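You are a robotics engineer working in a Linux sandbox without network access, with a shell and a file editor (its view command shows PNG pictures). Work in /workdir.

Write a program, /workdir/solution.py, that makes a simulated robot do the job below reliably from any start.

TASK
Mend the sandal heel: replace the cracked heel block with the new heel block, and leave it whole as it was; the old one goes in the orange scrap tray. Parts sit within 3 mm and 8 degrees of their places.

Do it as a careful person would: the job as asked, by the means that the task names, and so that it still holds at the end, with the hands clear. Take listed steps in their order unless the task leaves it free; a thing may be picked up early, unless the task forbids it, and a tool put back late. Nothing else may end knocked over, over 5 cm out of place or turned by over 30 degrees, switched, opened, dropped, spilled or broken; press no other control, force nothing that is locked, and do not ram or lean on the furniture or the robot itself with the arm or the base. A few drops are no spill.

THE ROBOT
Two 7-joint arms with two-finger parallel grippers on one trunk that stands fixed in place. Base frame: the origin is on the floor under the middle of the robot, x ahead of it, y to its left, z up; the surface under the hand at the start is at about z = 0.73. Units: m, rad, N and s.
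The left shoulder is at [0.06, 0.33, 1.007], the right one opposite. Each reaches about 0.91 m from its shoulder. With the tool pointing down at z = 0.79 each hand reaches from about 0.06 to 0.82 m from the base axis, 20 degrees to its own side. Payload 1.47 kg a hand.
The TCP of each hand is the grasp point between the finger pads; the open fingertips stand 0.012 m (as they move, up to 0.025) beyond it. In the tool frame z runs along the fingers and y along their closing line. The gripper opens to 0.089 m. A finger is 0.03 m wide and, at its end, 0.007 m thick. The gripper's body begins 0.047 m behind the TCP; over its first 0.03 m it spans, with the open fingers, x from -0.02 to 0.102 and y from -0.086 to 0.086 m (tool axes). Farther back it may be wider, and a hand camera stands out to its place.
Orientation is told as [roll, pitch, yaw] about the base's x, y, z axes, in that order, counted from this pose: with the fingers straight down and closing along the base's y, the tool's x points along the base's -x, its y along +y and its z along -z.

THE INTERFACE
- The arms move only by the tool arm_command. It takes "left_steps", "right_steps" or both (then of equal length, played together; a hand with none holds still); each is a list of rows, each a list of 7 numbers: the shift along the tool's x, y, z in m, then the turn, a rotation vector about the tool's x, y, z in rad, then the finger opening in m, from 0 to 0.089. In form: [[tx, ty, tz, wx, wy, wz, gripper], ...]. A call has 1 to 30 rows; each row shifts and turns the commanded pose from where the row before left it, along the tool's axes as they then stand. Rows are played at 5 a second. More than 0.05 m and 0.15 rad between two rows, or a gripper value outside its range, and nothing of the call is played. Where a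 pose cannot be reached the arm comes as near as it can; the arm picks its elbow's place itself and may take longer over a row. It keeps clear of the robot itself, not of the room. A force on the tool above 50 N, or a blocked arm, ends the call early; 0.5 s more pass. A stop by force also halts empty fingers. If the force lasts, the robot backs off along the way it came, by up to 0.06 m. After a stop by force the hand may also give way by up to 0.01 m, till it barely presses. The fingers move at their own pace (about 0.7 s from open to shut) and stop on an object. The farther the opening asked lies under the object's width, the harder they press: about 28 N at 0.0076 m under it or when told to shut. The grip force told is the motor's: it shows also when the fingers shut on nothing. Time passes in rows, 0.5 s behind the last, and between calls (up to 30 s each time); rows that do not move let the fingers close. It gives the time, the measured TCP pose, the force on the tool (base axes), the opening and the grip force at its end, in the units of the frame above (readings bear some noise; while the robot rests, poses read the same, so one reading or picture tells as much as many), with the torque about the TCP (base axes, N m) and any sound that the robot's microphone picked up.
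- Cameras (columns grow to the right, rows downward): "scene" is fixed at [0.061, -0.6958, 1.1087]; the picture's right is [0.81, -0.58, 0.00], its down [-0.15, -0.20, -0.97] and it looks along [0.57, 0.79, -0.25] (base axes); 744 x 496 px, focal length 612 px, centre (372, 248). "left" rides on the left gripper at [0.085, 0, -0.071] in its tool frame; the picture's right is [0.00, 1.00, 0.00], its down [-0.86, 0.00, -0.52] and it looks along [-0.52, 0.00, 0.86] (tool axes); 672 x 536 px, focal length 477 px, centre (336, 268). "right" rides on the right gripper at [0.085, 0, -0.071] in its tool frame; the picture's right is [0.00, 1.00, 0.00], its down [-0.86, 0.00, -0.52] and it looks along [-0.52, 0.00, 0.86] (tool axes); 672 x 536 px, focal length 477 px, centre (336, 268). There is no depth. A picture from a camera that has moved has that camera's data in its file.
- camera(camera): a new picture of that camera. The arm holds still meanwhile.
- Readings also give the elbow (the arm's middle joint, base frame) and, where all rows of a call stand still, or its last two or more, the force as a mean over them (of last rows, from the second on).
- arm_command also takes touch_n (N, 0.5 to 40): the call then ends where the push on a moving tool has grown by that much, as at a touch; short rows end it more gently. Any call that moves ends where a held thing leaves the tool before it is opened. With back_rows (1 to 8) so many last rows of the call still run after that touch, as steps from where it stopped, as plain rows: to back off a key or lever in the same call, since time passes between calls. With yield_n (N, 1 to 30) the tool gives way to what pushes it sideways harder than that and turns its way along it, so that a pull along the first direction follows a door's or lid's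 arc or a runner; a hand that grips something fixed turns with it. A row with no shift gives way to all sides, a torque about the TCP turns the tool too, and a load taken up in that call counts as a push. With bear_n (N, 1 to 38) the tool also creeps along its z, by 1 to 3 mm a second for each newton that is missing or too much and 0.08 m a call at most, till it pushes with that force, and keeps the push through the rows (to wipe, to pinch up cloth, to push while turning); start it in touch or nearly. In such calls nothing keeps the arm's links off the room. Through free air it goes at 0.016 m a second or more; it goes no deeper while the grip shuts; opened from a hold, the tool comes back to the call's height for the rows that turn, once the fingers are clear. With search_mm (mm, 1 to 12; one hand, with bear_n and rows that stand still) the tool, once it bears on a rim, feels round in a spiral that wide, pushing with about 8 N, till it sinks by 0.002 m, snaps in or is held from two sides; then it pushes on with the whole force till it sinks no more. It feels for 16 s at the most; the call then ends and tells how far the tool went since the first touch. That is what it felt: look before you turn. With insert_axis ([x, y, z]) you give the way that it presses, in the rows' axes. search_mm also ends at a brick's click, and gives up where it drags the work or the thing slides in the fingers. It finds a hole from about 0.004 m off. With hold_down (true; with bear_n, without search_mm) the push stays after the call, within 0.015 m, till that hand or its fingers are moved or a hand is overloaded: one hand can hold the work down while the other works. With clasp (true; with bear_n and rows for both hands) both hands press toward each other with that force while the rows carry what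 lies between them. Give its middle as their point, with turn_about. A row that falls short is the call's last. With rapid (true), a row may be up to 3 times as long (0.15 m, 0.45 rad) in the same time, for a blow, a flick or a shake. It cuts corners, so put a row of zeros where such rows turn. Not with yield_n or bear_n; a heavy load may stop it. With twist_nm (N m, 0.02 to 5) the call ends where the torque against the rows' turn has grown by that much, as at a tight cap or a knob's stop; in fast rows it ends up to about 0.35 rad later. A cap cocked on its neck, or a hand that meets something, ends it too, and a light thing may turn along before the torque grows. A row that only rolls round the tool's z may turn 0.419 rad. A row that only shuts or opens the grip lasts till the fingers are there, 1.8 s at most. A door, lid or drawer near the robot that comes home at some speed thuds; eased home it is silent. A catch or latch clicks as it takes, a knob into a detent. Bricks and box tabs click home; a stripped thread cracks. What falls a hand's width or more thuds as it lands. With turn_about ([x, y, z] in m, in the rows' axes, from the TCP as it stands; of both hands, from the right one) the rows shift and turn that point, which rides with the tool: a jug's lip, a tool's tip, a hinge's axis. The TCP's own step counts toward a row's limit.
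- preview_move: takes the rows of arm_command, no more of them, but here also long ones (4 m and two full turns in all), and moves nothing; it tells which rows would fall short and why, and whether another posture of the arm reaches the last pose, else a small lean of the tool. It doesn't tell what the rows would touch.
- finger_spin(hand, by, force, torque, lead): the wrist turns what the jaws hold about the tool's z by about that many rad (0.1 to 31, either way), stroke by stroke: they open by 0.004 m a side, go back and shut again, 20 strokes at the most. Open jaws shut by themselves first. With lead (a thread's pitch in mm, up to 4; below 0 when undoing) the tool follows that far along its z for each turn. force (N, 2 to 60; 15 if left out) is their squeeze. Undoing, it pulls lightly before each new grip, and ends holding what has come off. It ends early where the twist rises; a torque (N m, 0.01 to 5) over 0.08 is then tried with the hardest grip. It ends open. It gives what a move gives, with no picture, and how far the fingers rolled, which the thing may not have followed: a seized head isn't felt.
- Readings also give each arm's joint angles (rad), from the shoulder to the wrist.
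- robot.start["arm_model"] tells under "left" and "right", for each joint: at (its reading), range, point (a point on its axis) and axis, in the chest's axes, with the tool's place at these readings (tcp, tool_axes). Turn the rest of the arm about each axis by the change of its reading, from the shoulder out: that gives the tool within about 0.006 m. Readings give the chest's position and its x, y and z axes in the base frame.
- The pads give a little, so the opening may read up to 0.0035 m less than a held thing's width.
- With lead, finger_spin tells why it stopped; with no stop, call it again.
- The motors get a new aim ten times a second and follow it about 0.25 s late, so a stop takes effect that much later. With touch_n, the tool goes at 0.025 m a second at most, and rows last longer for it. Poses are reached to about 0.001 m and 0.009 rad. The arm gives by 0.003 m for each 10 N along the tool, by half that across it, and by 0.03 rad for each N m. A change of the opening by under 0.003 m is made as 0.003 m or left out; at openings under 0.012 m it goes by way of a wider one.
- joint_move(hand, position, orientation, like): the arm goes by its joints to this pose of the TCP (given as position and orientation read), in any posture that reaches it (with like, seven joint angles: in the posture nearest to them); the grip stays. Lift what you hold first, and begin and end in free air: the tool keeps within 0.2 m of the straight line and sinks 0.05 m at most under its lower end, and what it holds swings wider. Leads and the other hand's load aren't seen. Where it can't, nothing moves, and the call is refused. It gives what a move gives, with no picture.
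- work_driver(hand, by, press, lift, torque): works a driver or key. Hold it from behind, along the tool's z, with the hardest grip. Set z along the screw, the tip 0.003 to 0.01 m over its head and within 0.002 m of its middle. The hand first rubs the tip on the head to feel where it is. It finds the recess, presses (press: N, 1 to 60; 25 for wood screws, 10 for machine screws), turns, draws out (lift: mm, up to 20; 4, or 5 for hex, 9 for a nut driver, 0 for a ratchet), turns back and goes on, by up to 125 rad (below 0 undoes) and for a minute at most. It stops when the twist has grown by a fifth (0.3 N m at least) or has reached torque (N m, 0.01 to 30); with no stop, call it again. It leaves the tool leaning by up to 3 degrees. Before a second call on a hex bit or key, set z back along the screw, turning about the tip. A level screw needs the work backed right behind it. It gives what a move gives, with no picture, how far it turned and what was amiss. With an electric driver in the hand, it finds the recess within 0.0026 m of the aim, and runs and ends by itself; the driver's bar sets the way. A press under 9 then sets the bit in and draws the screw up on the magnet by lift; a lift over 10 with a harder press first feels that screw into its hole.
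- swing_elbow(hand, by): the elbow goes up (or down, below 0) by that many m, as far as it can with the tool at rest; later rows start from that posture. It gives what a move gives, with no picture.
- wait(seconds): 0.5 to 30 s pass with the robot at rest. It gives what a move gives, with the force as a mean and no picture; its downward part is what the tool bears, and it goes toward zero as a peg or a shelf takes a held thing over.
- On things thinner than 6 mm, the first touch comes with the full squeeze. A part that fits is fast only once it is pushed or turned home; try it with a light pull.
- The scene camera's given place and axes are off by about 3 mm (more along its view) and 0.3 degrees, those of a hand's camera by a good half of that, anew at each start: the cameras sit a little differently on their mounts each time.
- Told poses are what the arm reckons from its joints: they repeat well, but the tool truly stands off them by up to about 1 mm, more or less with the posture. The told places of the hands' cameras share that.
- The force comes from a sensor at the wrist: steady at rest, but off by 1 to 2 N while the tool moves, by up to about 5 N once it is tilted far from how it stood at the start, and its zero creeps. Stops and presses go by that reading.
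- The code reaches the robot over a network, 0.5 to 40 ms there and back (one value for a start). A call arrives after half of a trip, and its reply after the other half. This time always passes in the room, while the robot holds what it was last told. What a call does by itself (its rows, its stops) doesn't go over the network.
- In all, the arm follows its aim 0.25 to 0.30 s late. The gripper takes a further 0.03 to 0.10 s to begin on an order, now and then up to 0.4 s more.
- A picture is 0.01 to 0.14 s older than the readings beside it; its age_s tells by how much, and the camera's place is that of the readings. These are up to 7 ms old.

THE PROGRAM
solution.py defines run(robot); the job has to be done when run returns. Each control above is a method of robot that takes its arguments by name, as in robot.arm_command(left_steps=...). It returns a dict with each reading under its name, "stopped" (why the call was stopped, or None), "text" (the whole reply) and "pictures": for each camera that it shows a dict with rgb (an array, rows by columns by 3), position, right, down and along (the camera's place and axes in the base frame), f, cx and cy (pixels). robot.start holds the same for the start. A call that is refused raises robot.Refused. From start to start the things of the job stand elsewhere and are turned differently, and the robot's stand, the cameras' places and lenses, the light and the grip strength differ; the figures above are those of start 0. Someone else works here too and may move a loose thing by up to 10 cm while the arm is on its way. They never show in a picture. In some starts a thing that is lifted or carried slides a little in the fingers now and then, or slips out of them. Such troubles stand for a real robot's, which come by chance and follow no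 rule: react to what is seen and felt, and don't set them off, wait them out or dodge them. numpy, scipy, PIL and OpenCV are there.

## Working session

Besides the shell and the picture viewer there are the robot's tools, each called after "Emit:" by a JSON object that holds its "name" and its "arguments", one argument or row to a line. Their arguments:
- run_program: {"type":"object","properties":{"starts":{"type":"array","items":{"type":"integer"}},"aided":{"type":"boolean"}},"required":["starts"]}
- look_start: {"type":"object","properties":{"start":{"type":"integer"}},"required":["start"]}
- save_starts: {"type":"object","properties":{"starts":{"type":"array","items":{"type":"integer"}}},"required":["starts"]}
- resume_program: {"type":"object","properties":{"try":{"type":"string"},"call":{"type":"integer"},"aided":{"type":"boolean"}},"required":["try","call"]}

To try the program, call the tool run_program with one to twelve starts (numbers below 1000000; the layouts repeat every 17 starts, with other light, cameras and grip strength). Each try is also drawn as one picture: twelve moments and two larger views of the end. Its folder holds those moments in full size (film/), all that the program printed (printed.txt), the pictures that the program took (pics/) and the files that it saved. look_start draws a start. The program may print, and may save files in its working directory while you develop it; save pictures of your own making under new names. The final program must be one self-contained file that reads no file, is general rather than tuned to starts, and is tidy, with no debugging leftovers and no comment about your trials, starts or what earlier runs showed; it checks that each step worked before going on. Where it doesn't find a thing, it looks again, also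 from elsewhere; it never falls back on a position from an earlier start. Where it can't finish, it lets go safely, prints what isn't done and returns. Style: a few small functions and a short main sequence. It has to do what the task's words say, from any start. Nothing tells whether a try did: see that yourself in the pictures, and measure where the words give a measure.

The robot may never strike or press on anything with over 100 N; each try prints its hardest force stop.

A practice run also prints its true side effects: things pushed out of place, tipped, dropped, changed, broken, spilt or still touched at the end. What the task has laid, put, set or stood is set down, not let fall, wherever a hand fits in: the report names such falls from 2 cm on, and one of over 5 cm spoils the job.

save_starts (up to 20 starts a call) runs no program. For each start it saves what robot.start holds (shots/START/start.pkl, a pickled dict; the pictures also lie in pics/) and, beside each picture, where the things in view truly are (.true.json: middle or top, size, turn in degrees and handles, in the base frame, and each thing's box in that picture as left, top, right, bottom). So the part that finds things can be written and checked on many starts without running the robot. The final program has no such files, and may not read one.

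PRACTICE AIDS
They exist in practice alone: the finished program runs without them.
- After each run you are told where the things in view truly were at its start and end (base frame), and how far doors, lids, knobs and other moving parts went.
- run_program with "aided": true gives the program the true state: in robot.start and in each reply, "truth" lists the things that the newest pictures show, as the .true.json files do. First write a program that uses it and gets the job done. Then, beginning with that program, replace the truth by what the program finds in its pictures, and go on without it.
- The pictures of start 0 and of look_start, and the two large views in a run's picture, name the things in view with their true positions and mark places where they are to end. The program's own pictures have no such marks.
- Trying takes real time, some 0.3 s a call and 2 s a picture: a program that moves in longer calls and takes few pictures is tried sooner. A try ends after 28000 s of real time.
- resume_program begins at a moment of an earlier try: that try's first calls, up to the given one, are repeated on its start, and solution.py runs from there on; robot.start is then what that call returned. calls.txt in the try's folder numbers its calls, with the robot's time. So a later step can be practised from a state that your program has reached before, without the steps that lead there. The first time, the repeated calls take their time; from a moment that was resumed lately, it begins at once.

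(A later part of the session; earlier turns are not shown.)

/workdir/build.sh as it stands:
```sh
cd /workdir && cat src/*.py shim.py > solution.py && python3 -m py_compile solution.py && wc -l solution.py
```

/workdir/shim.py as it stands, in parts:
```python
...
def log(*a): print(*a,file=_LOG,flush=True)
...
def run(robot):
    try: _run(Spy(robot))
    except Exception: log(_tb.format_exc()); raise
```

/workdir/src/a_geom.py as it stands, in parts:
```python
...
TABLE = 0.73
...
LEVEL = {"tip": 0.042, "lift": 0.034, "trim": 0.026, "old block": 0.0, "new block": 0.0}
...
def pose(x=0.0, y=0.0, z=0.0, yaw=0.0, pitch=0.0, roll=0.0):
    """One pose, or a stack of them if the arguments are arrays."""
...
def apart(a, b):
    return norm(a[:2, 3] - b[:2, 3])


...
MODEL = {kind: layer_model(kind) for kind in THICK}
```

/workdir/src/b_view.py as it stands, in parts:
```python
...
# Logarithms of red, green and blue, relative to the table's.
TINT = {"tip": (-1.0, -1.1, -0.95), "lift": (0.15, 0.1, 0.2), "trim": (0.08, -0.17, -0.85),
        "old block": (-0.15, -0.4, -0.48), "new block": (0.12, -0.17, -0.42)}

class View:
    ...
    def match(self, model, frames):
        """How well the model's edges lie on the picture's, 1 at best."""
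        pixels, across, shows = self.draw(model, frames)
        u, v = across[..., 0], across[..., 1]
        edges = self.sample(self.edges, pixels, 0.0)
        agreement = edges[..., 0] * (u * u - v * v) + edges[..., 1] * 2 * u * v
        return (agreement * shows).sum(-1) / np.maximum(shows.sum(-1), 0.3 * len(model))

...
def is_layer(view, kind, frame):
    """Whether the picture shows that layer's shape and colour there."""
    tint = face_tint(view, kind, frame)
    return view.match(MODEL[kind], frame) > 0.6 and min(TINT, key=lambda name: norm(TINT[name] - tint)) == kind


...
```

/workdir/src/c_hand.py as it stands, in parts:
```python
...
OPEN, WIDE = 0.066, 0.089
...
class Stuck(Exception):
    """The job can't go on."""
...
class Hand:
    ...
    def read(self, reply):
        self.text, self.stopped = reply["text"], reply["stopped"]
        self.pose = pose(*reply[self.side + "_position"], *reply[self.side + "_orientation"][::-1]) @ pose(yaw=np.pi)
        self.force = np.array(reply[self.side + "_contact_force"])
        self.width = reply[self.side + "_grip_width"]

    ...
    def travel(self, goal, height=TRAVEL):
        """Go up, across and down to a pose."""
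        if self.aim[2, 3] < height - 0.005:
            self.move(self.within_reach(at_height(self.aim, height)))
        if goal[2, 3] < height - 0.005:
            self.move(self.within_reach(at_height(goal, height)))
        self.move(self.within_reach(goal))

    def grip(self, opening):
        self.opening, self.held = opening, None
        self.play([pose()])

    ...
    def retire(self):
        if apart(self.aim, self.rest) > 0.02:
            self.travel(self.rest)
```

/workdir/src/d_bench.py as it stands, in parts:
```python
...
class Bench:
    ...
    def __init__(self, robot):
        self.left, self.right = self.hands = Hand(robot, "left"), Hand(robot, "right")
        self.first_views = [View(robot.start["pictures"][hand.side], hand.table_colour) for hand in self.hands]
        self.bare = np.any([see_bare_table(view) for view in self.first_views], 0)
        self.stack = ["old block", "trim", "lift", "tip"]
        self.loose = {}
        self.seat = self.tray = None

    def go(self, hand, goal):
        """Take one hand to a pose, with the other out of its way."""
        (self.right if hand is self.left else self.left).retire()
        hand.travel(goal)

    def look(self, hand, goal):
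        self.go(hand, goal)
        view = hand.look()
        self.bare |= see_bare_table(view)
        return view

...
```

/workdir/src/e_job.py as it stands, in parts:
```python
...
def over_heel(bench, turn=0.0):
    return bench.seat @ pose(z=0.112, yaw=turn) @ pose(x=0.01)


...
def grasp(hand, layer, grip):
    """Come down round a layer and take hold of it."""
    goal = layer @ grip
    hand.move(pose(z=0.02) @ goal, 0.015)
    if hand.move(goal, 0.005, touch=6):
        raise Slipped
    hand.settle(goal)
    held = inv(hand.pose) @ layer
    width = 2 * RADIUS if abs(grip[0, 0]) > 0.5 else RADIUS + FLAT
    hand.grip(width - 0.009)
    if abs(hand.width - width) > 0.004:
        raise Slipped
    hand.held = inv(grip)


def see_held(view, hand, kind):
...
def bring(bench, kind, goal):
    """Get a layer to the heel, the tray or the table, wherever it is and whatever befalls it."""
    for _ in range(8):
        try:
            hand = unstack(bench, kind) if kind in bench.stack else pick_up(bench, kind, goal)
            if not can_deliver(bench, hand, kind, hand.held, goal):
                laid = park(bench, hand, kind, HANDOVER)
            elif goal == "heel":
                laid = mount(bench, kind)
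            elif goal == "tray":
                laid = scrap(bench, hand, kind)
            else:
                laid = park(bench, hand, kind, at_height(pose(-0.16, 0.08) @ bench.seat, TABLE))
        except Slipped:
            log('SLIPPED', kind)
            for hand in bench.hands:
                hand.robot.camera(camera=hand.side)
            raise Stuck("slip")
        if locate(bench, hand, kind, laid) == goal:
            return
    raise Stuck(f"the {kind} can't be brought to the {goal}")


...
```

```bash
cd /workdir && grep -h "^   [a-z]" runs/009_start2/log.txt | cut -c1-170; echo; grep -h "^   [a-z]" runs/009_start5/log.txt | cut -c1-170;  grep -v "^  " runs/009_start5/log.txt | tail -18 | cut -c1-300; grep -h "pull_tip" runs/009_start*/log.txt | cut -c1-220
```

```text
   seat [610.1 130.1 818.3 | -89.8 -0.0 0.0] [ 0.0009  0.0002 -0.0015]
   held tip [0.1 -0.5 -0.8 | 0.2 -0.6 -0.0] 0.8442300986339873
   locate tip [449.9 210.5 730.0 | -89.9 -0.0 0.0] 0.9394341892751061 [-1.0617 -1.1463 -1.035 ]
   held lift [-5.0 -0.0 -4.1 | 0.8 2.9 0.0] 0.6844149615968448
   locate lift [420.5 120.8 730.0 | -89.6 -0.0 0.0] 0.8572996044837344 [0.322  0.2481 0.3258]
   held trim [-0.8 0.0 -0.4 | 0.0 0.3 -0.0] 0.8837590263983565
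   locate trim [350.4 211.4 730.0 | -89.9 -0.0 0.0] 0.939294096491321 [-0.2851 -0.5922 -1.2342]
   held old block [-0.1 0.5 0.2 | 0.4 0.3 0.0] 0.9498025283345569
   locate old block [429.3 -0.2 730.0 | -0.0 -0.0 0.0] 0.9501288605306837 [-0.1081 -0.3042 -0.3336]
   grip old block right [10.0 0.0 34.8 | 180.0 -0.0 0.0] 0.015
   pick old block [426.5 -1.0 730.0 | -0.2 -0.0 0.0] 0.8963794367503803 [-0.3142 -0.5806 -0.7126]
   tray [573.8 -193.7 734.0 | 90.0 -0.0 0.0]
   tray [573.8 -193.7 734.0 | 90.0 -0.0 0.0]
   held old block [-0.3 -0.2 0.7 | -0.8 0.3 -0.0] 0.606276307787869
   locate old block [572.9 -195.1 734.0 | -179.6 -0.0 0.0] 0.933103605228322 [-0.1455 -0.3314 -0.3893]
   grip new block left [10.0 0.0 34.8 | 0.0 -0.0 0.0] 0.015
   pick new block [535.3 260.7 730.0 | 115.0 -0.0 0.0] 0.932891013281135 [ 0.064  -0.2587 -0.5665]
   held new block [0.1 0.4 0.9 | 0.4 0.2 0.0] 0.8323808679285702
   seat [609.5 130.3 818.3 | -89.8 -0.0 0.0] 0.7466537766041155
   short -0.0004999999999999449
   locate new block [609.3 130.2 818.3 | -89.7 -0.0 0.0] 0.8973920956829584 [ 0.0748 -0.1977 -0.414 ]
   grip trim left [10.0 0.0 24.8 | 0.0 -0.0 0.0] 0.015
   pick trim [350.6 211.5 730.0 | -89.6 -0.0 0.0] 0.9317818300840223 [-0.1381 -0.4324 -1.0749]
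   held trim [-0.7 0.4 -0.0 | -0.0 0.7 -0.0] 0.8710234121113085
   seat [609.7 130.1 818.3 | -89.8 -0.0 0.0] 0.805815366580201
   short -0.00040000000000006697
   locate trim [610.1 129.9 844.3 | -89.8 -0.0 0.0] 0.8700201924649562 [ 0.2516  0.019  -0.5677]

   seat [610.1 131.3 818.0 | -90.1 -0.0 0.0] [-0.0003  0.001  -0.0015]
   held tip [0.3 0.1 -0.2 | 0.2 -0.9 -0.0] 0.8559179640188768
   locate tip [450.5 211.8 730.0 | -89.8 -0.0 0.0] 0.9456798043356957 [-1.0161 -1.1006 -0.988 ]
   held lift [-4.9 0.1 -3.2 | 0.0 1.9 0.0] 0.6232780114630639
   locate lift [419.1 120.6 730.0 | -89.7 -0.0 0.0] 0.8969326621272871 [0.1253 0.0462 0.1249]
   held trim [-1.5 0.2 -0.4 | 0.2 0.1 -0.0] 0.8861207873183383
   locate trim [451.3 310.1 730.0 | -89.6 -0.0 0.0] 0.9384091282250742 [-0.1173 -0.4048 -1.0482]
   held old block [0.0 0.2 0.1 | 0.4 -0.4 -0.0] 0.7511790403568058
   locate old block [419.9 0.2 730.0 | -0.1 -0.0 0.0] 0.9561055672921187 [-0.2676 -0.4947 -0.5828]
   grip old block right [10.0 0.0 34.8 | 0.0 -0.0 0.0] 0.015
   pick old block [420.8 0.4 730.0 | -0.1 -0.0 0.0] 0.8773642880479239 [-0.1519 -0.3428 -0.3908]
   tray [571.2 -192.5 734.0 | 0.0 -0.0 0.0]
   tray [571.2 -192.5 734.0 | 90.0 -0.0 0.0]
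   held old block [-0.3 1.1 -1.2 | 0.6 0.1 0.0] 0.8489595309645364
   locate old block [570.6 -191.4 734.0 | -0.3 -0.0 0.0] 0.9421467604314117 [-0.1561 -0.3486 -0.3944]
   grip new block left [14.5 0.0 36.7 | 0.0 11.5 0.0] 0.005
   pick new block [712.2 160.9 730.0 | 100.8 -0.0 0.0] 0.9370464167900299 [ 0.0315 -0.2773 -0.5842]
   held new block [-1.5 0.4 -0.0 | -0.0 0.2 0.0] 0.9270979392097465
   seat [609.5 132.3 818.0 | -90.1 -0.0 0.0] 0.8843880644679674
   short 0.000770450055678995
   locate new block [609.5 132.2 818.0 | -90.1 -0.0 0.0] 0.9117333874409439 [ 0.1235 -0.1605 -0.3799]
   grip trim left [10.0 0.0 24.8 | 0.0 -0.0 0.0] 0.015
   pick trim [451.1 310.5 730.0 | -89.8 -0.0 0.0] 0.9382890067133622 [-0.1425 -0.4361 -1.111 ]
   held trim [-1.2 0.1 -0.3 | -0.2 0.5 0.0] 0.8827447013407413
   seat [609.4 131.9 818.0 | -90.1 -0.0 0.0] 0.8747564611385513
   short 0.00019999999999997797
   locate trim [608.8 132.0 844.0 | -90.2 -0.0 0.0] 0.8950215489834727 [ 0.1575 -0.0945 -0.7507]
   grip lift left [10.0 0.0 24.8 | 0.0 -0.0 0.0] 0.015
   pick lift [418.9 120.6 730.0 | -90.1 -0.0 0.0] 0.8822453595577431 [0.2896 0.2336 0.3298]
   held lift [-3.0 0.1 -3.8 | 0.1 2.8 0.0] 0.7528875523721997
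   seat [609.3 131.8 818.0 | -90.1 -0.0 0.0] 0.8779823911117285
   short 0.0010000000000000009
   locate lift [609.6 132.4 852.0 | -90.1 -0.0 0.0] 0.8720574137503625 [0.2512 0.1945 0.2933]
   grip tip left [10.0 0.0 24.8 | 0.0 -0.0 0.0] 0.015
   pick tip [450.2 211.5 730.0 | -89.8 -0.0 0.0] 0.9674282369630902 [-0.8228 -0.9023 -0.7915]
183 t259 L bring>pick_up>grasp>move 3  [0.4504, 0.2023, 0.7752] [0.003, -0.003, 1.569] F [0.3, -0.5, -0.4] w 0.0656 el 1.2 j7 -0.485  
184 t260 L bring>pick_up>grasp>move 5 {'touch_n': 6} [0.4505, 0.2027, 0.7552] [0.002, -0.003, 1.569] F [0.1, -0.4, -0.4] w 0.0656 el 1.19 j7 -0.457  
185 t261 L bring>pick_up>grasp>settle>move 1  [0.4505, 0.2027, 0.7553] [0.002, -0.003, 1.569] F [0.0, -0.3, -0.3] w 0.0656 el 1.19 j7 -0.457  
186 t262 L bring>pick_up>grasp>settle>move 1  [0.4497, 0.2017, 0.7541] [0.002, -0.003, 1.569] F [0.1, -0.2, 0.0] w 0.0656 el 1.19 j7 -0.454  
187 t262 L bring>pick_up>grasp>settle>move 1  [0.4503, 0.2009, 0.7552] [0.002, -0.003, 1.569] F [0.4, -0.4, 0.0] w 0.0656 el 1.19 j7 -0.456  
188 t263 L bring>pick_up>grasp>settle>move 1  [0.4505, 0.2029, 0.7551] [0.002, -0.003, 1.569] F [0.0, 0.0, 0.0] w 0.0656 el 1.19 j7 -0.457  
189 t264 L bring>pick_up>grasp>grip 1  [0.4505, 0.2028, 0.7551] [0.002, -0.003, 1.569] F [0.1, -0.1, -0.1] w 0.0424 el 1.19 j7 -0.457  
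SLIPPED tip
190 PIC left bring new [610,133,831]/-90/0 trim[609,133,848]/-90/0 lift[610,134,856]/-90/0 tip[372,169,734]/-85/0 crac[567,-192,747]/0/0 last[610,43,804]/-90/0 scra[570,-195,745]/-90/0
191 PIC right bring new [610,133,831]/-90/0 trim[609,133,848]/-90/0 lift[610,134,856]/-90/0 tip[372,169,734]/-85/0 crac[567,-192,747]/0/0 last[610,43,804]/-90/0 scra[570,-195,745]/-90/0
Traceback (most recent call last):
<run_path>.Slipped

During handling of the above exception, another exception occurred:

Traceback (most recent call last):
<run_path>.Stuck: slip

20 t41 R bring>unstack>pull_tip>travel>move 15  [0.5328, -0.0019, 0.949] [0.698, 0.002, -0.967] F [0.1, 0.0, 0.2] w 0.0 el 1.29 j7 -1.522  
21 t43 R bring>unstack>pull_tip>move 7  [0.5958, 0.0419, 0.882] [0.7, 0.003, -0.967] F [0.5, -0.3, 0.3] w 0.0 el 1.25 j7 -1.449  
22 t46 R bring>unstack>pull_tip>shift>move 21 {'touch_n': 3} [0.5962, 0.0427, 0.8703] [0.7, 0.003, -0.967] F [0.3, 0.7, 0.8] w 0.0 el 1.25 j7 -1.443 STOP:stopped in row 9 (right hand): the force on the tool changed by as
23 t48 R bring>unstack>pull_tip>press 8 {'bear_n': 10, 'hold_down': True} [0.597, 0.0437, 0.869] [0.716, 0.0, -0.965] F [-1.0, 0.5, 10.2] w 0.0 el 1.25 j7 -1.438  
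24 t50 L bring>unstack>pull_tip>move 11 {'touch_n': 15} [0.6095, 0.1201, 0.9049] [0.002, -0.002, -1.569] F [0.2, 0.0, -0.4] w 0.0519 el 1.21 j7 1.52  ['heard: pop']
25 t53 R bring>unstack>pull_tip>ease_off>press 8 {'bear_n': 1} [0.5965, 0.0433, 0.8702] [0.703, 0.004, -0.965] F [0.7, 2.3, 1.6] w 0.0 el 1.25 j7 -1.44  
26 t54 R bring>unstack>pull_tip>ease_off>shift>move 3  [0.5973, 0.0411, 0.8945] [0.703, 0.004, -0.965] F [0.6, -0.1, 0.3] w 0.0 el 1.26 j7 -1.445  
27 t55 R bring>unstack>pull_tip>move 4  [0.5328, -0.0035, 0.9484] [0.698, -0.002, -0.965] F [0.6, -0.1, 0.1] w 0.0 el 1.3 j7 -1.511  
19 t40 R bring>unstack>pull_tip>travel>move 15  [0.5326, -0.001, 0.9482] [0.702, -0.002, -0.96] F [-0.3, 0.4, 0.2] w 0.0 el 1.29 j7 -1.593  
20 t42 R bring>unstack>pull_tip>move 7  [0.5958, 0.0428, 0.8822] [0.702, -0.002, -0.962] F [-0.5, -0.1, 0.3] w 0.0 el 1.25 j7 -1.607  
21 t44 R bring>unstack>pull_tip>shift>move 21 {'touch_n': 3} [0.5958, 0.0433, 0.8704] [0.701, -0.002, -0.96] F [-0.4, 0.4, 0.6] w 0.0 el 1.25 j7 -1.604 STOP:stopped in row 8 (right hand): the force on the tool changed by
22 t46 R bring>unstack>pull_tip>press 8 {'bear_n': 10, 'hold_down': True} [0.5972, 0.0445, 0.869] [0.717, -0.005, -0.96] F [-2.5, 0.2, 10.1] w 0.0 el 1.25 j7 -1.602  
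23 t49 L bring>unstack>pull_tip>move 11 {'touch_n': 15} [0.6095, 0.1205, 0.9048] [0.0, 0.004, -1.575] F [0.1, 0.3, -0.4] w 0.052 el 1.14 j7 1.351  ['heard: pop']
24 t51 R bring>unstack>pull_tip>ease_off>press 8 {'bear_n': 1} [0.5962, 0.044, 0.8698] [0.705, -0.002, -0.958] F [0.3, 2.4, 1.8] w 0.0 el 1.25 j7 -1.602  
25 t52 R bring>unstack>pull_tip>ease_off>shift>move 3  [0.5967, 0.042, 0.8937] [0.702, -0.002, -0.962] F [-0.2, 0.0, 0.2] w 0.0 el 1.26 j7 -1.595  
26 t54 R bring>unstack>pull_tip>move 4  [0.5335, -0.0033, 0.9477] [0.698, -0.004, -0.97] F [-0.2, 0.0, 0.2] w 0.0 el 1.3 j7 -1.553  
```

View /workdir/runs/009_start5/film.png

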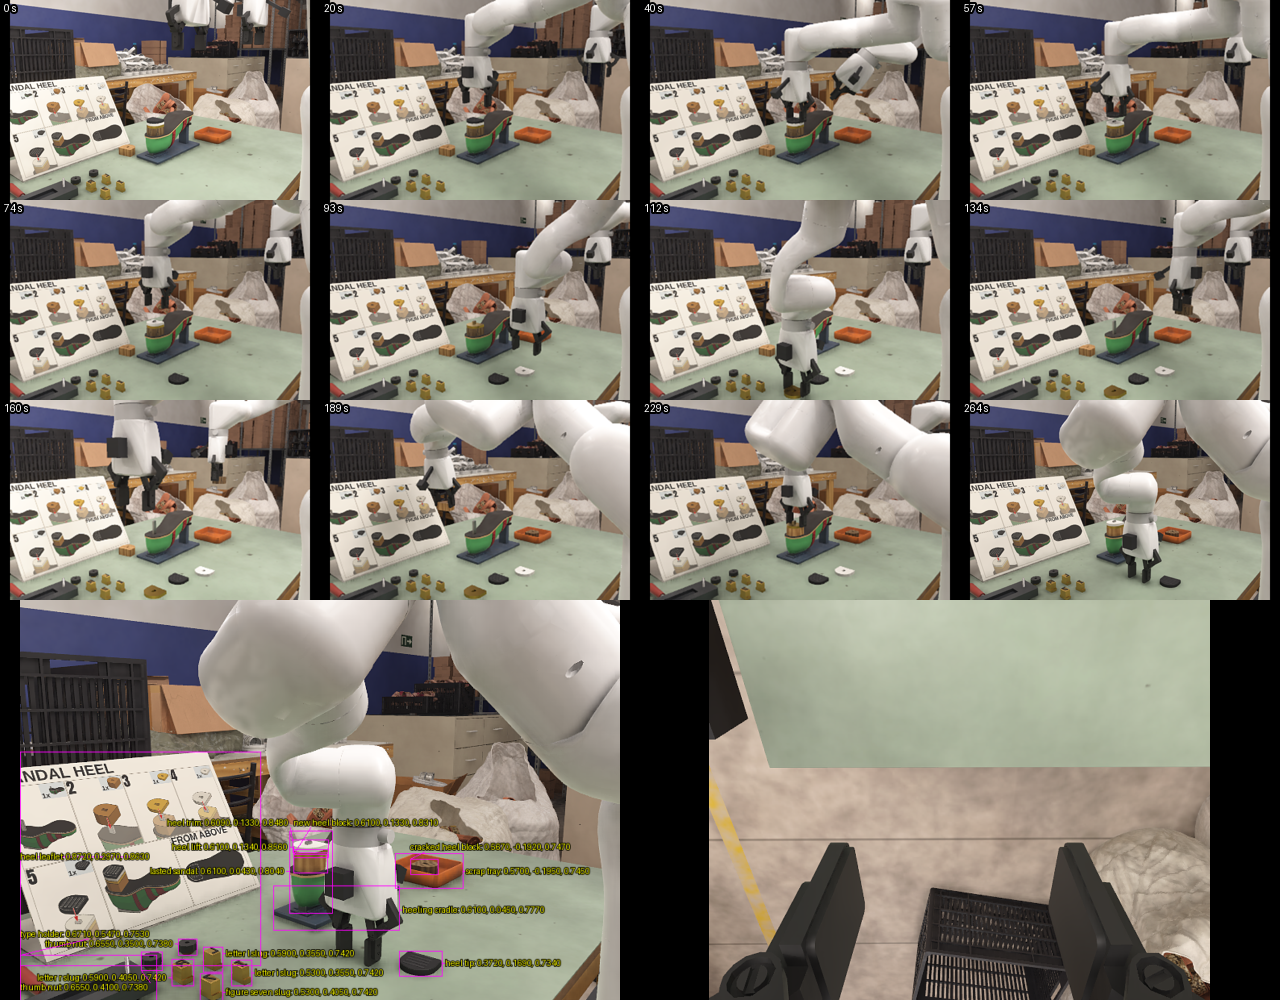

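```bash
cd /workdir && python3 - <<'EOF'
b=open('src/b_view.py').read()
b=b.replace('''TINT = {"tip": (-1.0, -1.1, -0.95), "lift": (0.15, 0.1, 0.2), "trim": (0.08, -0.17, -0.85),
        "old block": (-0.15, -0.4, -0.48), "new block": (0.12, -0.17, -0.42)}''','''TINT = {"tip": (-0.95, -1.03, -0.92), "lift": (0.2, 0.13, 0.22), "trim": (0.0, -0.27, -0.9),
        "old block": (-0.2, -0.41, -0.48), "new block": (0.07, -0.22, -0.48)}''')
b=b.replace('''    return view.match(MODEL[kind], frame) > 0.6 and min(TINT, key=lambda name: norm(TINT[name] - tint)) == kind''','''    likest = min(TINT, key=lambda name: np.var(TINT[name] - tint) + 0.05 * np.mean(TINT[name] - tint) ** 2)
    return view.match(MODEL[kind], frame) > 0.6 and likest == kind''')
open('src/b_view.py','w').write(b)
d=open('src/d_bench.py').read()
d=d.replace('''        (self.right if hand is self.left else self.left).retire()
''','''        (self.right if hand is self.left else self.left).retire()
        self.busy = hand
''').replace("self.seat = self.tray = None","self.seat = self.tray = None\n        self.busy = self.left")
open('src/d_bench.py','w').write(d)
e=open('src/e_job.py').read()
e=e.replace('''            for hand in bench.hands:
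                hand.robot.camera(camera=hand.side)
            raise Stuck("slip")
''','''            hand = bench.busy
            hand.robot.camera(camera=hand.side); hand.robot.camera(camera='scene')
            hand.grip(OPEN)
            laid = pose(*hand.pose[:2, 3], TABLE)
            if kind in bench.stack:
                bench.stack.remove(kind)
            if apart(laid, bench.seat) < 0.04:
                laid = bench.seat @ pose(z=LEVEL[kind])
                hand.travel(over_heel(bench))
''')
e=e.replace('''    hand.held = inv(grip)
''','''    hand.held = inv(grip)
    hand.look()
''')
open('src/e_job.py','w').write(e)
s=open('shim.py').read()
s=s.replace("except Exception: log(_tb.format_exc()); raise","except Exception as e: log(_tb.format_exc()); print('FAILED',repr(e))")
open('shim.py','w').write(s)
EOF
./build.sh
```

```text
810 solution.py
```

Emit:
{"name": "run_program", "arguments": {
  "starts": [0,1,3,4,6,7,8,9],
  "aided": true
}}

```text
start 0: the program ran to its end; ended at 303 s after 208 calls; force stops 0; side effects: wj heel block is still touched; picture: runs/010_start0/film.png
truly, at the start (base frame, m): new heel block middle [0.738, -0.175, 0.743], turned -158.0 degrees; heel trim middle [0.61, 0.082, 0.848], turned -90.0 degrees; heel lift middle [0.61, 0.082, 0.856], turned -90.0 degrees; heel tip middle [0.61, 0.082, 0.865], turned -90.0 degrees; cracked heel block middle [0.61, 0.082, 0.831], turned -90.0 degrees; orange scrap tray top [0.57, -0.245, 0.734], turned -90.0 degrees; lasted sandal middle [0.61, -0.008, 0.804], turned -90.0 degrees; scrap tray middle [0.57, -0.245, 0.745], turned -90.0 degrees; heeling cradle middle [0.61, -0.005, 0.777], turned -90.0 degrees; letter i slug middle [0.53, 0.305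, 0.742], turned -90.0 degrees
truly, at the end (base frame, m): new heel block middle [0.609, 0.089, 0.89], turned -90.0 degrees; heel trim middle [0.35, 0.161, 0.734], turned -90.0 degrees; heel lift middle [0.45, 0.262, 0.734], turned -90.0 degrees; heel tip middle [0.451, 0.161, 0.734], turned -90.0 degrees; cracked heel block middle [0.571, -0.251, 0.747], turned -180.0 degrees; orange scrap tray top [0.57, -0.245, 0.734], turned -90.0 degrees; lasted sandal middle [0.61, 0.01, 0.815], turned -90.0 degrees; heeling cradle middle [0.61, -0.005, 0.777], turned -90.0 degrees; letter l slug middle [0.59, 0.305, 0.742], turned -90.0 degrees; heel leaflet middle [0.874, 0.157, 0.863], turned -93.0 degrees; thumb nut middle [0.655, 0.3, 0.738], turned 180.0 degrees; letter i slug middle [0.53, 0.305, 0.742], turned -90.0 degrees; letter r slug middle [0.59, 0.355, 0.742], turned -90.0 degrees; thumb nut middle [0.655, 0.36, 0.738], turned 180.0 degrees; figure seven slug middle [0.53, 0.355, 0.742], turned -90.0 degrees; scrap tray middle [0.57, -0.245, 0.745], turned -90.0 degrees
FAILED Stuck("the new block doesn't go onto the spike")

start 1: the program ran to its end; ended at 345 s after 264 calls; force stops 0; side effects: none; picture: runs/010_start1/film.png
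truly, at the start (base frame, m): new heel block middle [0.596, 0.12, 0.743], turned 28.0 degrees; heel trim middle [0.71, 0.182, 0.848], turned -90.0 degrees; heel lift middle [0.71, 0.182, 0.856], turned -90.0 degrees; heel tip middle [0.71, 0.182, 0.865], turned -90.0 degrees; cracked heel block middle [0.71, 0.182, 0.831], turned -90.0 degrees; orange scrap tray top [0.67, -0.145, 0.734], turned -90.0 degrees
truly, at the end (base frame, m): new heel block middle [0.71, 0.183, 0.831], turned -90.0 degrees; heel trim middle [0.71, 0.182, 0.848], turned -90.0 degrees; heel lift middle [0.71, 0.182, 0.856], turned -90.0 degrees; heel tip middle [0.71, 0.183, 0.865], turned -89.0 degrees; cracked heel block middle [0.669, -0.146, 0.747], turned 0.0 degrees; letter i slug middle [0.63, 0.405, 0.742], turned -90.0 degrees; figure seven slug middle [0.63, 0.455, 0.742], turned -90.0 degrees; letter l slug middle [0.69, 0.405, 0.742], turned -90.0 degrees; letter r slug middle [0.69, 0.455, 0.742], turned -90.0 degrees; keeper plate middle [0.625, 0.597, 0.734], turned -90.0 degrees; thumb nut middle [0.755, 0.4, 0.738], turned 180.0 degrees; thumb nut middle [0.755, 0.46, 0.738], turned 180.0 degrees

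start 3: the program ran to its end; ended at 331 s after 248 calls; force stops 0; side effects: none; picture: runs/010_start3/film.png
truly, at the start (base frame, m): new heel block middle [0.398, 0.127, 0.743], turned 169.0 degrees; heel trim middle [0.66, 0.082, 0.848], turned -90.0 degrees; heel lift middle [0.66, 0.082, 0.856], turned -90.0 degrees; heel tip middle [0.66, 0.082, 0.865], turned -90.0 degrees; cracked heel block middle [0.66, 0.082, 0.831], turned -90.0 degrees; orange scrap tray top [0.62, -0.245, 0.734], turned -90.0 degrees; scrap tray middle [0.62, -0.245, 0.745], turned -90.0 degrees; lasted sandal middle [0.66, -0.008, 0.804], turned -90.0 degrees; heeling cradle middle [0.66, -0.005, 0.777], turned -90.0 degrees
truly, at the end (base frame, m): new heel block middle [0.66, 0.083, 0.831], turned -90.0 degrees; heel trim middle [0.66, 0.082, 0.848], turned -90.0 degrees; heel lift middle [0.66, 0.083, 0.856], turned -90.0 degrees; heel tip middle [0.66, 0.083, 0.865], turned -90.0 degrees; cracked heel block middle [0.618, -0.246, 0.747], turned 0.0 degrees; figure seven slug middle [0.58, 0.355, 0.742], turned -90.0 degrees; keeper plate middle [0.575, 0.497, 0.734], turned -90.0 degrees; letter i slug middle [0.58, 0.305, 0.742], turned -90.0 degrees; letter r slug middle [0.64, 0.355, 0.742], turned -90.0 degrees; letter l slug middle [0.64, 0.305, 0.742], turned -90.0 degrees; scrap tray middle [0.62, -0.245, 0.745], turned -90.0 degrees; type holder middle [0.721, 0.497, 0.753], turned -90.0 degrees; thumb nut middle [0.705, 0.36, 0.738], turned 180.0 degrees; thumb nut middle [0.705, 0.3, 0.738], turned 180.0 degrees

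start 4: the program ran to its end; ended at 310 s after 223 calls; force stops 0; side effects: none; picture: runs/010_start4/film.png
truly, at the start (base frame, m): new heel block middle [0.532, 0.118, 0.743], turned -65.0 degrees; heel trim middle [0.66, 0.182, 0.848], turned -90.0 degrees; heel lift middle [0.66, 0.182, 0.856], turned -90.0 degrees; heel tip middle [0.66, 0.182, 0.865], turned -90.0 degrees; cracked heel block middle [0.66, 0.182, 0.831], turned -90.0 degrees; orange scrap tray top [0.62, -0.145, 0.734], turned -90.0 degrees; lasted sandal middle [0.66, 0.092, 0.804], turned -90.0 degrees; scrap tray middle [0.62, -0.145, 0.745], turned -90.0 degrees; heeling cradle middle [0.66, 0.095, 0.777], turned -90.0 degrees
truly, at the end (base frame, m): new heel block middle [0.66, 0.183, 0.831], turned -90.0 degrees; heel trim middle [0.66, 0.183, 0.848], turned -90.0 degrees; heel lift middle [0.66, 0.183, 0.856], turned -90.0 degrees; heel tip middle [0.66, 0.183, 0.865], turned -89.0 degrees; letter i slug middle [0.58, 0.405, 0.742], turned -90.0 degrees; figure seven slug middle [0.58, 0.455, 0.742], turned -90.0 degrees; letter l slug middle [0.64, 0.405, 0.742], turned -90.0 degrees; letter r slug middle [0.64, 0.455, 0.742], turned -90.0 degrees; keeper plate middle [0.575, 0.597, 0.734], turned -90.0 degrees; thumb nut middle [0.705, 0.4, 0.738], turned 180.0 degrees; thumb nut middle [0.705, 0.46, 0.738], turned 180.0 degrees; type holder middle [0.721, 0.597, 0.753], turned -90.0 degrees; scrap tray middle [0.62, -0.145, 0.745], turned -90.0 degrees

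start 6: the program ran to its end; ended at 257 s after 191 calls; force stops 0; side effects: wj heel trim is still touched; picture: runs/010_start6/film.png
truly, at the start (base frame, m): new heel block middle [0.603, 0.241, 0.743], turned -50.0 degrees; heel trim middle [0.61, 0.132, 0.848], turned -90.0 degrees; heel lift middle [0.61, 0.132, 0.856], turned -90.0 degrees; heel tip middle [0.61, 0.132, 0.865], turned -90.0 degrees; cracked heel block middle [0.61, 0.132, 0.831], turned -90.0 degrees; orange scrap tray top [0.57, -0.195, 0.734], turned -90.0 degrees; lasted sandal middle [0.61, 0.042, 0.804], turned -90.0 degrees; scrap tray middle [0.57, -0.195, 0.745], turned -90.0 degrees; letter i slug middle [0.53, 0.355, 0.742], turned -90.0 degrees; heeling cradle middle [0.61, 0.045, 0.777], turned -90.0 degrees; figure seven slug middle [0.53, 0.405, 0.742], turned -90.0 degrees; letter l slug middle [0.59, 0.355, 0.742], turned -90.0 degrees; letter r slug middle [0.59, 0.405, 0.742], turned -90.0 degrees; thumb nut middle [0.655, 0.35, 0.738], turned 180.0 degrees
truly, at the end (base frame, m): new heel block middle [0.609, 0.133, 0.831], turned -90.0 degrees; heel trim middle [0.61, 0.131, 0.884], turned -90.0 degrees; heel lift middle [0.42, 0.124, 0.734], turned -90.0 degrees; heel tip middle [0.449, 0.214, 0.734], turned -90.0 degrees; cracked heel block middle [0.569, -0.196, 0.747], turned 0.0 degrees; lasted sandal middle [0.61, 0.043, 0.804], turned -90.0 degrees; heeling cradle middle [0.61, 0.045, 0.777], turned -90.0 degrees; letter l slug middle [0.59, 0.355, 0.742], turned -90.0 degrees; thumb nut middle [0.655, 0.35, 0.738], turned 180.0 degrees; letter i slug middle [0.53, 0.355, 0.742], turned -90.0 degrees; heel leaflet middle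 [0.878, 0.277, 0.863], turned -89.0 degrees; letter r slug middle [0.59, 0.405, 0.742], turned -90.0 degrees; thumb nut middle [0.655, 0.41, 0.738], turned 180.0 degrees; figure seven slug middle [0.53, 0.405, 0.742], turned -90.0 degrees; scrap tray middle [0.57, -0.195, 0.745], turned -90.0 degrees
FAILED Stuck("the trim doesn't go onto the spike")

start 7: the program ran to its end; ended at 138 s after 92 calls; force stops 0; side effects: wj heel old is still touched; picture: runs/010_start7/film.png
truly, at the start (base frame, m): new heel block middle [0.587, 0.244, 0.743], turned 75.0 degrees; heel trim middle [0.61, 0.132, 0.848], turned -90.0 degrees; heel lift middle [0.61, 0.132, 0.856], turned -90.0 degrees; heel tip middle [0.61, 0.132, 0.865], turned -90.0 degrees; cracked heel block middle [0.61, 0.132, 0.831], turned -90.0 degrees; orange scrap tray top [0.57, -0.195, 0.734], turned -90.0 degrees; lasted sandal middle [0.61, 0.042, 0.804], turned -90.0 degrees; scrap tray middle [0.57, -0.195, 0.745], turned -90.0 degrees
truly, at the end (base frame, m): new heel block middle [0.587, 0.244, 0.743], turned 75.0 degrees; heel trim middle [0.45, 0.312, 0.734], turned -90.0 degrees; heel lift middle [0.419, 0.122, 0.734], turned -90.0 degrees; heel tip middle [0.45, 0.212, 0.734], turned -90.0 degrees; cracked heel block middle [0.554, -0.035, 0.953], turned -61.0 degrees; lasted sandal middle [0.61, 0.043, 0.804], turned -90.0 degrees; heeling cradle middle [0.61, 0.045, 0.777], turned -90.0 degrees; scrap tray middle [0.57, -0.195, 0.745], turned -90.0 degrees; heel leaflet middle [0.839, 0.191, 0.863], turned -99.0 degrees
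FAILED Stuck("the left hand can't get where it has to go")

start 8: the program ran to its end; ended at 329 s after 243 calls; force stops 0; side effects: none; picture: runs/010_start8/film.png
truly, at the start (base frame, m): new heel block middle [0.461, 0.21, 0.743], turned 138.0 degrees; heel trim middle [0.61, 0.132, 0.848], turned -90.0 degrees; heel lift middle [0.61, 0.132, 0.856], turned -90.0 degrees; heel tip middle [0.61, 0.132, 0.865], turned -90.0 degrees; cracked heel block middle [0.61, 0.132, 0.831], turned -90.0 degrees; orange scrap tray top [0.57, -0.195, 0.734], turned -90.0 degrees; lasted sandal middle [0.61, 0.042, 0.804], turned -90.0 degrees; letter i slug middle [0.53, 0.355, 0.742], turned -90.0 degrees; scrap tray middle [0.57, -0.195, 0.745], turned -90.0 degrees
truly, at the end (base frame, m): new heel block middle [0.61, 0.133, 0.831], turned -90.0 degrees; heel trim middle [0.61, 0.133, 0.848], turned -90.0 degrees; heel lift middle [0.61, 0.133, 0.856], turned -90.0 degrees; heel tip middle [0.61, 0.133, 0.865], turned -90.0 degrees; cracked heel block middle [0.568, -0.196, 0.747], turned 0.0 degrees; figure seven slug middle [0.53, 0.405, 0.742], turned -90.0 degrees; letter i slug middle [0.53, 0.355, 0.742], turned -90.0 degrees; keeper plate middle [0.525, 0.547, 0.734], turned -90.0 degrees; letter r slug middle [0.59, 0.405, 0.742], turned -90.0 degrees; letter l slug middle [0.59, 0.355, 0.742], turned -90.0 degrees; thumb nut middle [0.655, 0.41, 0.738], turned 180.0 degrees; type holder middle [0.671, 0.547, 0.753], turned -90.0 degrees; thumb nut middle [0.655, 0.35, 0.738], turned 180.0 degrees; scrap tray middle [0.57, -0.195, 0.745], turned -90.0 degrees

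start 9: the program ran to its end; ended at 310 s after 230 calls; force stops 0; side effects: wj heel lift is still touched; picture: runs/010_start9/film.png
truly, at the start (base frame, m): new heel block middle [0.687, 0.283, 0.743], turned -101.0 degrees; heel trim middle [0.71, 0.183, 0.848], turned -90.0 degrees; heel lift middle [0.71, 0.183, 0.856], turned -90.0 degrees; heel tip middle [0.71, 0.183, 0.865], turned -90.0 degrees; cracked heel block middle [0.71, 0.182, 0.831], turned -90.0 degrees; orange scrap tray top [0.67, -0.145, 0.734], turned -90.0 degrees; scrap tray middle [0.67, -0.145, 0.745], turned -90.0 degrees
truly, at the end (base frame, m): new heel block middle [0.71, 0.183, 0.831], turned -91.0 degrees; heel trim middle [0.71, 0.183, 0.848], turned -90.0 degrees; heel lift middle [0.6, 0.154, 0.908], turned -124.0 degrees; heel tip middle [0.552, 0.262, 0.734], turned -90.0 degrees; cracked heel block middle [0.671, -0.146, 0.747], turned 0.0 degrees; orange scrap tray top [0.67, -0.145, 0.734], turned -90.0 degrees; lasted sandal middle [0.71, 0.093, 0.804], turned -90.0 degrees; heeling cradle middle [0.71, 0.095, 0.777], turned -90.0 degrees; letter i slug middle [0.63, 0.405, 0.742], turned -90.0 degrees; letter l slug middle [0.69, 0.405, 0.742], turned -90.0 degrees; figure seven slug middle [0.63, 0.455, 0.742], turned -90.0 degrees; thumb nut middle [0.755, 0.4, 0.738], turned -180.0 degrees; letter r slug middle [0.69, 0.455, 0.742], turned -90.0 degrees; scrap tray middle [0.67, -0.145, 0.745], turned -90.0 degrees; keeper plate middle [0.625, 0.597, 0.734], turned -90.0 degrees; thumb nut middle [0.755, 0.46, 0.738], turned -180.0 degrees
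FAILED Stuck("the right hand can't get where it has to go")
```

```bash
cd /workdir; sh() { sed 's/bring>//; s/STOP:stopped in row/STOP/; s/ (left hand): the force on the tool changed.*by[a-z ]*//' | cut -c1-200; }; echo S0; grep -v "^  [ F][ i]" runs/010_start0/log.txt | grep -A22 -m1 "mount>look>go>travel" | sh; echo S6; grep -v "^  [ F][ i]" runs/010_start6/log.txt | tail -14 | sh; echo S7; grep -v "^  [ F][ i]" runs/010_start7/log.txt | tail -5 | cut -c1-500; echo S9; grep -v "^  [ F][ i]" runs/010_start9/log.txt | tail -14 | cut -c1-330
```

```text
S0
173 t259 L mount>look>go>travel>move 4  [0.4652, -0.0005, 0.9289] [0.003, 0.004, -0.004] F [0.0, 0.7, -0.9] w 0.0519 el 1.24 j7 -2.033  
174 t266 L mount>look>go>travel>move 30  [0.5936, 0.0413, 0.9284] [-0.002, 0.001, -2.126] F [-0.3, 0.3, -0.4] w 0.0519 el 1.21 j7 1.866  
175 t267 L mount>look>go>travel>move 4  [0.6103, 0.046, 0.9281] [-0.002, 0.0, -1.574] F [-0.2, 0.7, -0.8] w 0.0519 el 1.2 j7 2.379  
176 t268 L mount>look>go>travel>move 1  [0.61, 0.0472, 0.9099] [-0.002, 0.0, -1.574] F [-0.1, 0.4, -0.4] w 0.0519 el 1.2 j7 2.389  
177 PIC left mount>look>look new [610,60,885]/-90/6 trim[350,161,734]/-90/0 lift[450,262,734]/-90/0 tip[451,161,734]/-90/0 crac[571,-251,747]/-180/0 last[610,-7,804]/-90/0 scra[570,-245,745]/-90/0
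   held new block [0.9 -0.3 -1.5 | 0.5 -6.2 -0.0] 0.8781348320570087
   seat [609.2 80.2 817.3 | -89.9 -0.0 0.0] 0.49109645790120415
178 t270 L mount>settle>move 3  [0.61, 0.0711, 0.9018] [-0.002, 0.002, -1.574] F [-0.4, 2.6, -0.6] w 0.0519 el 1.2 j7 2.368  
179 t272 L mount>settle>move 1  [0.6095, 0.0709, 0.9025] [-0.002, 0.0, -1.574] F [-0.1, 0.5, -0.2] w 0.0519 el 1.2 j7 2.368  
180 t273 L mount>settle>move 1  [0.6095, 0.0708, 0.9032] [-0.002, 0.0, -1.574] F [0.0, 0.5, -0.8] w 0.0519 el 1.2 j7 2.367  
181 t274 L mount>settle>move 1  [0.6088, 0.0687, 0.9043] [-0.002, 0.0, -1.574] F [0.2, 0.5, -0.7] w 0.0519 el 1.2 j7 2.37  
182 t276 L mount>move 30 {'touch_n': 5} [0.6094, 0.0688, 0.9038] [-0.002, 0.0, -1.574] F [-0.4, 0.8, -0.3] w 0.0519 el 1.2 j7 2.37 STOP 4
   short 0.05170000000000008
183 t277 L mount>move 2  [0.6089, 0.0692, 0.9113] [-0.002, 0.0, -1.576] F [-0.2, 0.4, -0.5] w 0.0519 el 1.2 j7 2.367  
184 t278 L mount>look>go>travel>move 1  [0.6093, 0.0695, 0.9291] [-0.003, 0.0, -1.574] F [0.2, 0.5, -0.8] w 0.0519 el 1.21 j7 2.356  
185 t278 L mount>look>go>travel>move 1  [0.6087, 0.0444, 0.9293] [0.0, 0.005, -1.569] F [-0.3, 0.4, -0.4] w 0.0519 el 1.2 j7 2.396  
186 t279 L mount>look>go>travel>move 1  [0.609, 0.0448, 0.9114] [0.0, 0.003, -1.571] F [-0.1, 0.2, -0.7] w 0.0519 el 1.2 j7 2.407  
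187 PIC left mount>look>look new [609,57,887]/-90/6 trim[350,161,734]/-90/0 lift[450,262,734]/-90/0 tip[451,161,734]/-90/0 crac[571,-251,747]/-180/0 last[610,-7,804]/-90/0 scra[570,-245,745]/-90/0
   held new block [0.8 -0.4 -1.4 | 0.5 -5.9 -0.1] 0.8847339963865887
   seat [609.2 80.3 817.3 | -89.9 -0.0 0.0] 0.645783510117091
188 t281 L mount>settle>move 3  [0.6088, 0.0703, 0.9035] [0.0, 0.005, -1.571] F [-0.2, 0.5, -0.5] w 0.0519 el 1.2 j7 2.382  
189 t283 L mount>move 30 {'touch_n': 5} [0.6094, 0.0709, 0.8921] [0.0, 0.01, -1.567] F [0.5, 0.1, 0.2] w 0.0519 el 1.2 j7 2.395 STOP 8
   short 0.040000000000000036
S6
184 t250 L mount>look>go>travel>move 1  [0.6091, 0.1184, 0.9306] [0.003, 0.005, 1.566] F [-0.2, -0.2, -0.6] w 0.0519 el 1.22 j7 -0.864  
185 t251 L mount>look>go>travel>move 1  [0.6082, 0.1451, 0.93] [0.003, 0.003, 1.564] F [0.0, 0.4, -0.5] w 0.0519 el 1.23 j7 -0.902  
186 t252 L mount>look>go>travel>move 1  [0.6088, 0.1439, 0.9049] [0.003, 0.005, 1.564] F [-0.3, -0.1, -0.1] w 0.0519 el 1.22 j7 -0.894  
187 PIC left mount>look>look new [609,132,831]/-90/0 trim[609,157,884]/-90/4 lift[420,124,734]/-90/0 tip[449,214,734]/-90/0 crac[569,-196,747]/0/0 last[610,43,804]/-90/0 scra[570,-195,745]/-90/0
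   held trim [-0.5 0.2 -2.0 | 0.1 -3.4 -0.0] 0.9149578574886007
   seat [609.0 128.0 820.2 | -90.1 -0.0 0.0] 0.6620113462705649
188 t253 L mount>settle>move 3  [0.6085, 0.1189, 0.8964] [0.003, 0.004, 1.565] F [-0.1, 0.0, -0.4] w 0.0519 el 1.21 j7 -0.843  
189 t254 L mount>settle>move 1  [0.6088, 0.1177, 0.8962] [0.003, 0.003, 1.564] F [-0.2, 0.1, -0.3] w 0.0519 el 1.21 j7 -0.841  
190 t256 L mount>move 17 {'touch_n': 5} [0.6095, 0.1181, 0.8905] [0.003, 0.003, 1.564] F [-0.1, 0.1, 0.3] w 0.0519 el 1.21 j7 -0.836 STOP 7
   short 0.019499999999999962
191 t257 L mount>move 3  [0.6091, 0.1182, 0.9049] [0.003, 0.003, 1.564] F [0.0, 0.1, -0.3] w 0.0519 el 1.22 j7 -0.843  
Traceback (most recent call last):
<run_path>.Stuck: the trim doesn't go onto the spike

S7
91 t136 L bring>scrap>look>go>travel>move 1  [0.609, 0.1209, 0.9308] [0.002, 0.0, 1.564] F [-0.1, 0.3, -0.4] w 0.0518 el 1.19 j7 -0.754  
92 t138 L bring>scrap>look>go>travel>move 10  [0.5592, -0.0457, 0.9746] [-0.003, 0.003, 2.059] F [-0.3, -0.1, -0.3] w 0.0518 el 1.14 j7 0.056  ['left hand out of reach, approached as far as the arm can: row 7 (row 7: joint 1 at its end (1 is at the shoulder); short by 0.021 m and 0.052 rad)']
Traceback (most recent call last):
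<run_path>.Stuck: the left hand can't get where it has to go

S9
220 t301 R bring>pick_up>grasp>move 5 {'touch_n': 6} [0.6048, 0.1809, 0.758] [0.0, -0.394, -0.377] F [-0.8, -0.4, -0.4] w 0.0664 el 1.05 j7 -1.641  
221 t302 R bring>pick_up>grasp>settle>move 1  [0.6049, 0.181, 0.7584] [0.0, -0.394, -0.377] F [-0.8, -0.4, -0.8] w 0.0664 el 1.05 j7 -1.641  
222 t303 R bring>pick_up>grasp>settle>move 1  [0.6064, 0.1812, 0.759] [0.0, -0.394, -0.377] F [-1.0, -0.8, -0.8] w 0.0664 el 1.05 j7 -1.646  
223 t303 R bring>pick_up>grasp>settle>move 1  [0.6065, 0.1812, 0.7574] [0.0, -0.394, -0.377] F [-0.9, -0.4, -0.9] w 0.0664 el 1.05 j7 -1.646  
224 t304 R bring>pick_up>grasp>settle>move 1  [0.6064, 0.1796, 0.7576] [0.0, -0.394, -0.377] F [-0.6, -0.4, -0.8] w 0.0664 el 1.05 j7 -1.642  
225 t306 R bring>pick_up>grasp>grip 1  [0.6063, 0.1797, 0.758] [0.0, -0.394, -0.377] F [-0.4, -0.7, -0.7] w 0.0461 el 1.05 j7 -1.642  
226 PIC right bring>pick_up>grasp>look new [710,183,831]/-91/0 trim[710,183,848]/-90/0 lift[618,176,734]/-112/0 tip[552,262,734]/-90/0 crac[671,-146,747]/0/0 last[710,93,804]/-90/0 scra[670,-145,745]/-90/0
227 t307 R bring>pick_up>shift>move 4  [0.6069, 0.1801, 0.8082] [0.0, -0.393, -0.377] F [-0.5, -1.0, -1.8] w 0.0461 el 1.07 j7 -1.677  
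228 t309 R bring>park>look>go>travel>move 5  [0.5989, 0.1693, 0.9306] [0.0, -0.394, -0.375] F [-1.0, -0.9, -0.6] w 0.0461 el 1.12 j7 -1.759  
229 t310 R bring>park>look>go>travel>move 30  [0.5904, 0.1605, 0.933] [-0.002, -0.395, -0.586] F [-0.4, -0.9, -1.4] w 0.0461 el 1.06 j7 -1.665  ['right hand out of reach, approached as far as the arm can: row 2 (row 2: the arm is stretched; short by 0.003 m and 0.07 rad)']
230 t310 R bring>park>look>go>travel>move 1  [0.5898, 0.1605, 0.9321] [-0.001, -0.395, -0.594] F [-0.6, -0.6, -0.8] w 0.0461 el 1.07 j7 -1.651  ['right hand out of reach, approached as far as the arm can: row 1 (row 1: the arm is stretched; short by 0.007 m and 0.14 rad)']
Traceback (most recent call last):
<run_path>.Stuck: the right hand can't get where it has to go
```

```bash
cd /workdir && grep -E "SLIPPED|snap|thud|   top" runs/010_start*/log.txt | sed 's/runs.010_//; s/.log.txt//' | cut -c1-190; grep -E "   held" runs/010_start*/log.txt | sed 's/runs.010_//; s/.log.txt//' | grep -v lift | awk -F'[][]' '{split($2,a," "); if (a[1]^2>3||a[3]^2>3||a[6]^2>9) print}' | cut -c1-90
```

```text
start0:SLIPPED old block
start1:   top -0.0001999999999999641
start1:254 t331 L press_tip_home>press 8 {'bear_n': 32} [0.711, 0.1789, 0.8921] [-0.023, 0.001, 1.574] F [-2.2, 4.5, 31.5] w 0.0 el 1.12 j7 -0.916  ['heard: snap']
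start1:   top -0.001400000000000054
start3:SLIPPED new block
start3:SLIPPED new block
start3:   top 0.0011000000000000038
start3:237 t316 L press_tip_home>press 8 {'bear_n': 26} [0.6638, 0.0799, 0.8936] [-0.019, 0.005, 1.56] F [-2.3, 3.3, 26.0] w 0.0 el 1.2 j7 -1.251  ['heard: snap']
start3:   top -0.0001999999999999641
start4:   top 0.0011999999999999927
start4:215 t297 L press_tip_home>press 8 {'bear_n': 26} [0.6623, 0.1802, 0.8936] [-0.016, 0.0, 1.573] F [-1.6, 4.9, 25.9] w 0.0 el 1.13 j7 -0.792  ['heard: snap']
start4:   top 1.3877787807814457e-17
start8:   top 0.0014000000000000817
start8:232 t314 L press_tip_home>press 8 {'bear_n': 32} [0.6151, 0.1307, 0.8933] [-0.021, 0.005, 1.56] F [-1.6, 0.6, 30.8] w 0.0 el 1.22 j7 -1.583  ['heard: snap']
start8:   top 0.00010000000000000286
start9:SLIPPED old block
start9:208 t285 L bring>mount>look>go>travel>move 7  [0.6569, 0.1866, 0.929] [0.002, -0.005, 1.555] F [0.0, 0.1, -0.5] w 0.0428 el 1.17 j7 -0.878 STOP:stopped in row 6 (left hand): the held 
start9:SLIPPED lift
start0:   held old block [1.6 0.2 1.8 | 0.3 -0.2 0.0] 0.9228601677732934
start0:   held old block [-6.2 -0.0 4.1 | -0.1 0.4 -0.0] 0.47193521143797584
start0:   held new block [-7.0 0.2 5.2 | -0.2 3.9 -0.0] 0.38216844015281626
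start0:   held new block [0.9 -0.3 -1.5 | 0.5 -6.2 -0.0] 0.8781348320570087
start0:   held new block [0.8 -0.4 -1.4 | 0.5 -5.9 -0.1] 0.8847339963865887
start1:   held trim [-0.5 -0.2 -2.3 | -0.2 0.5 0.0] 0.9066174709393453
start1:   held tip [-4.5 -0.2 -4.1 | 0.1 2.2 0.0] 0.7603754231829791
start3:   held tip [-1.8 -0.4 -3.3 | 0.0 2.2 0.0] 0.7285148693479634
start4:   held tip [-3.2 -0.1 -2.9 | 0.2 1.1 0.0] 0.6312907751951903
start6:   held new block [-0.4 0.2 -1.9 | -0.0 0.0 0.0] 0.913923862704711
start6:   held new block [-0.4 -0.0 -2.0 | 0.0 0.0 0.0] 0.9170616842191844
start6:   held trim [-0.5 0.2 -2.0 | 0.1 -3.4 -0.0] 0.9149578574886007
start8:   held tip [-4.4 0.3 -5.0 | 0.2 2.6 0.0] 0.7569316581403569
start9:   held old block [0.9 -0.7 3.0 | 0.2 -0.4 0.0] 0.5150741518014118
```

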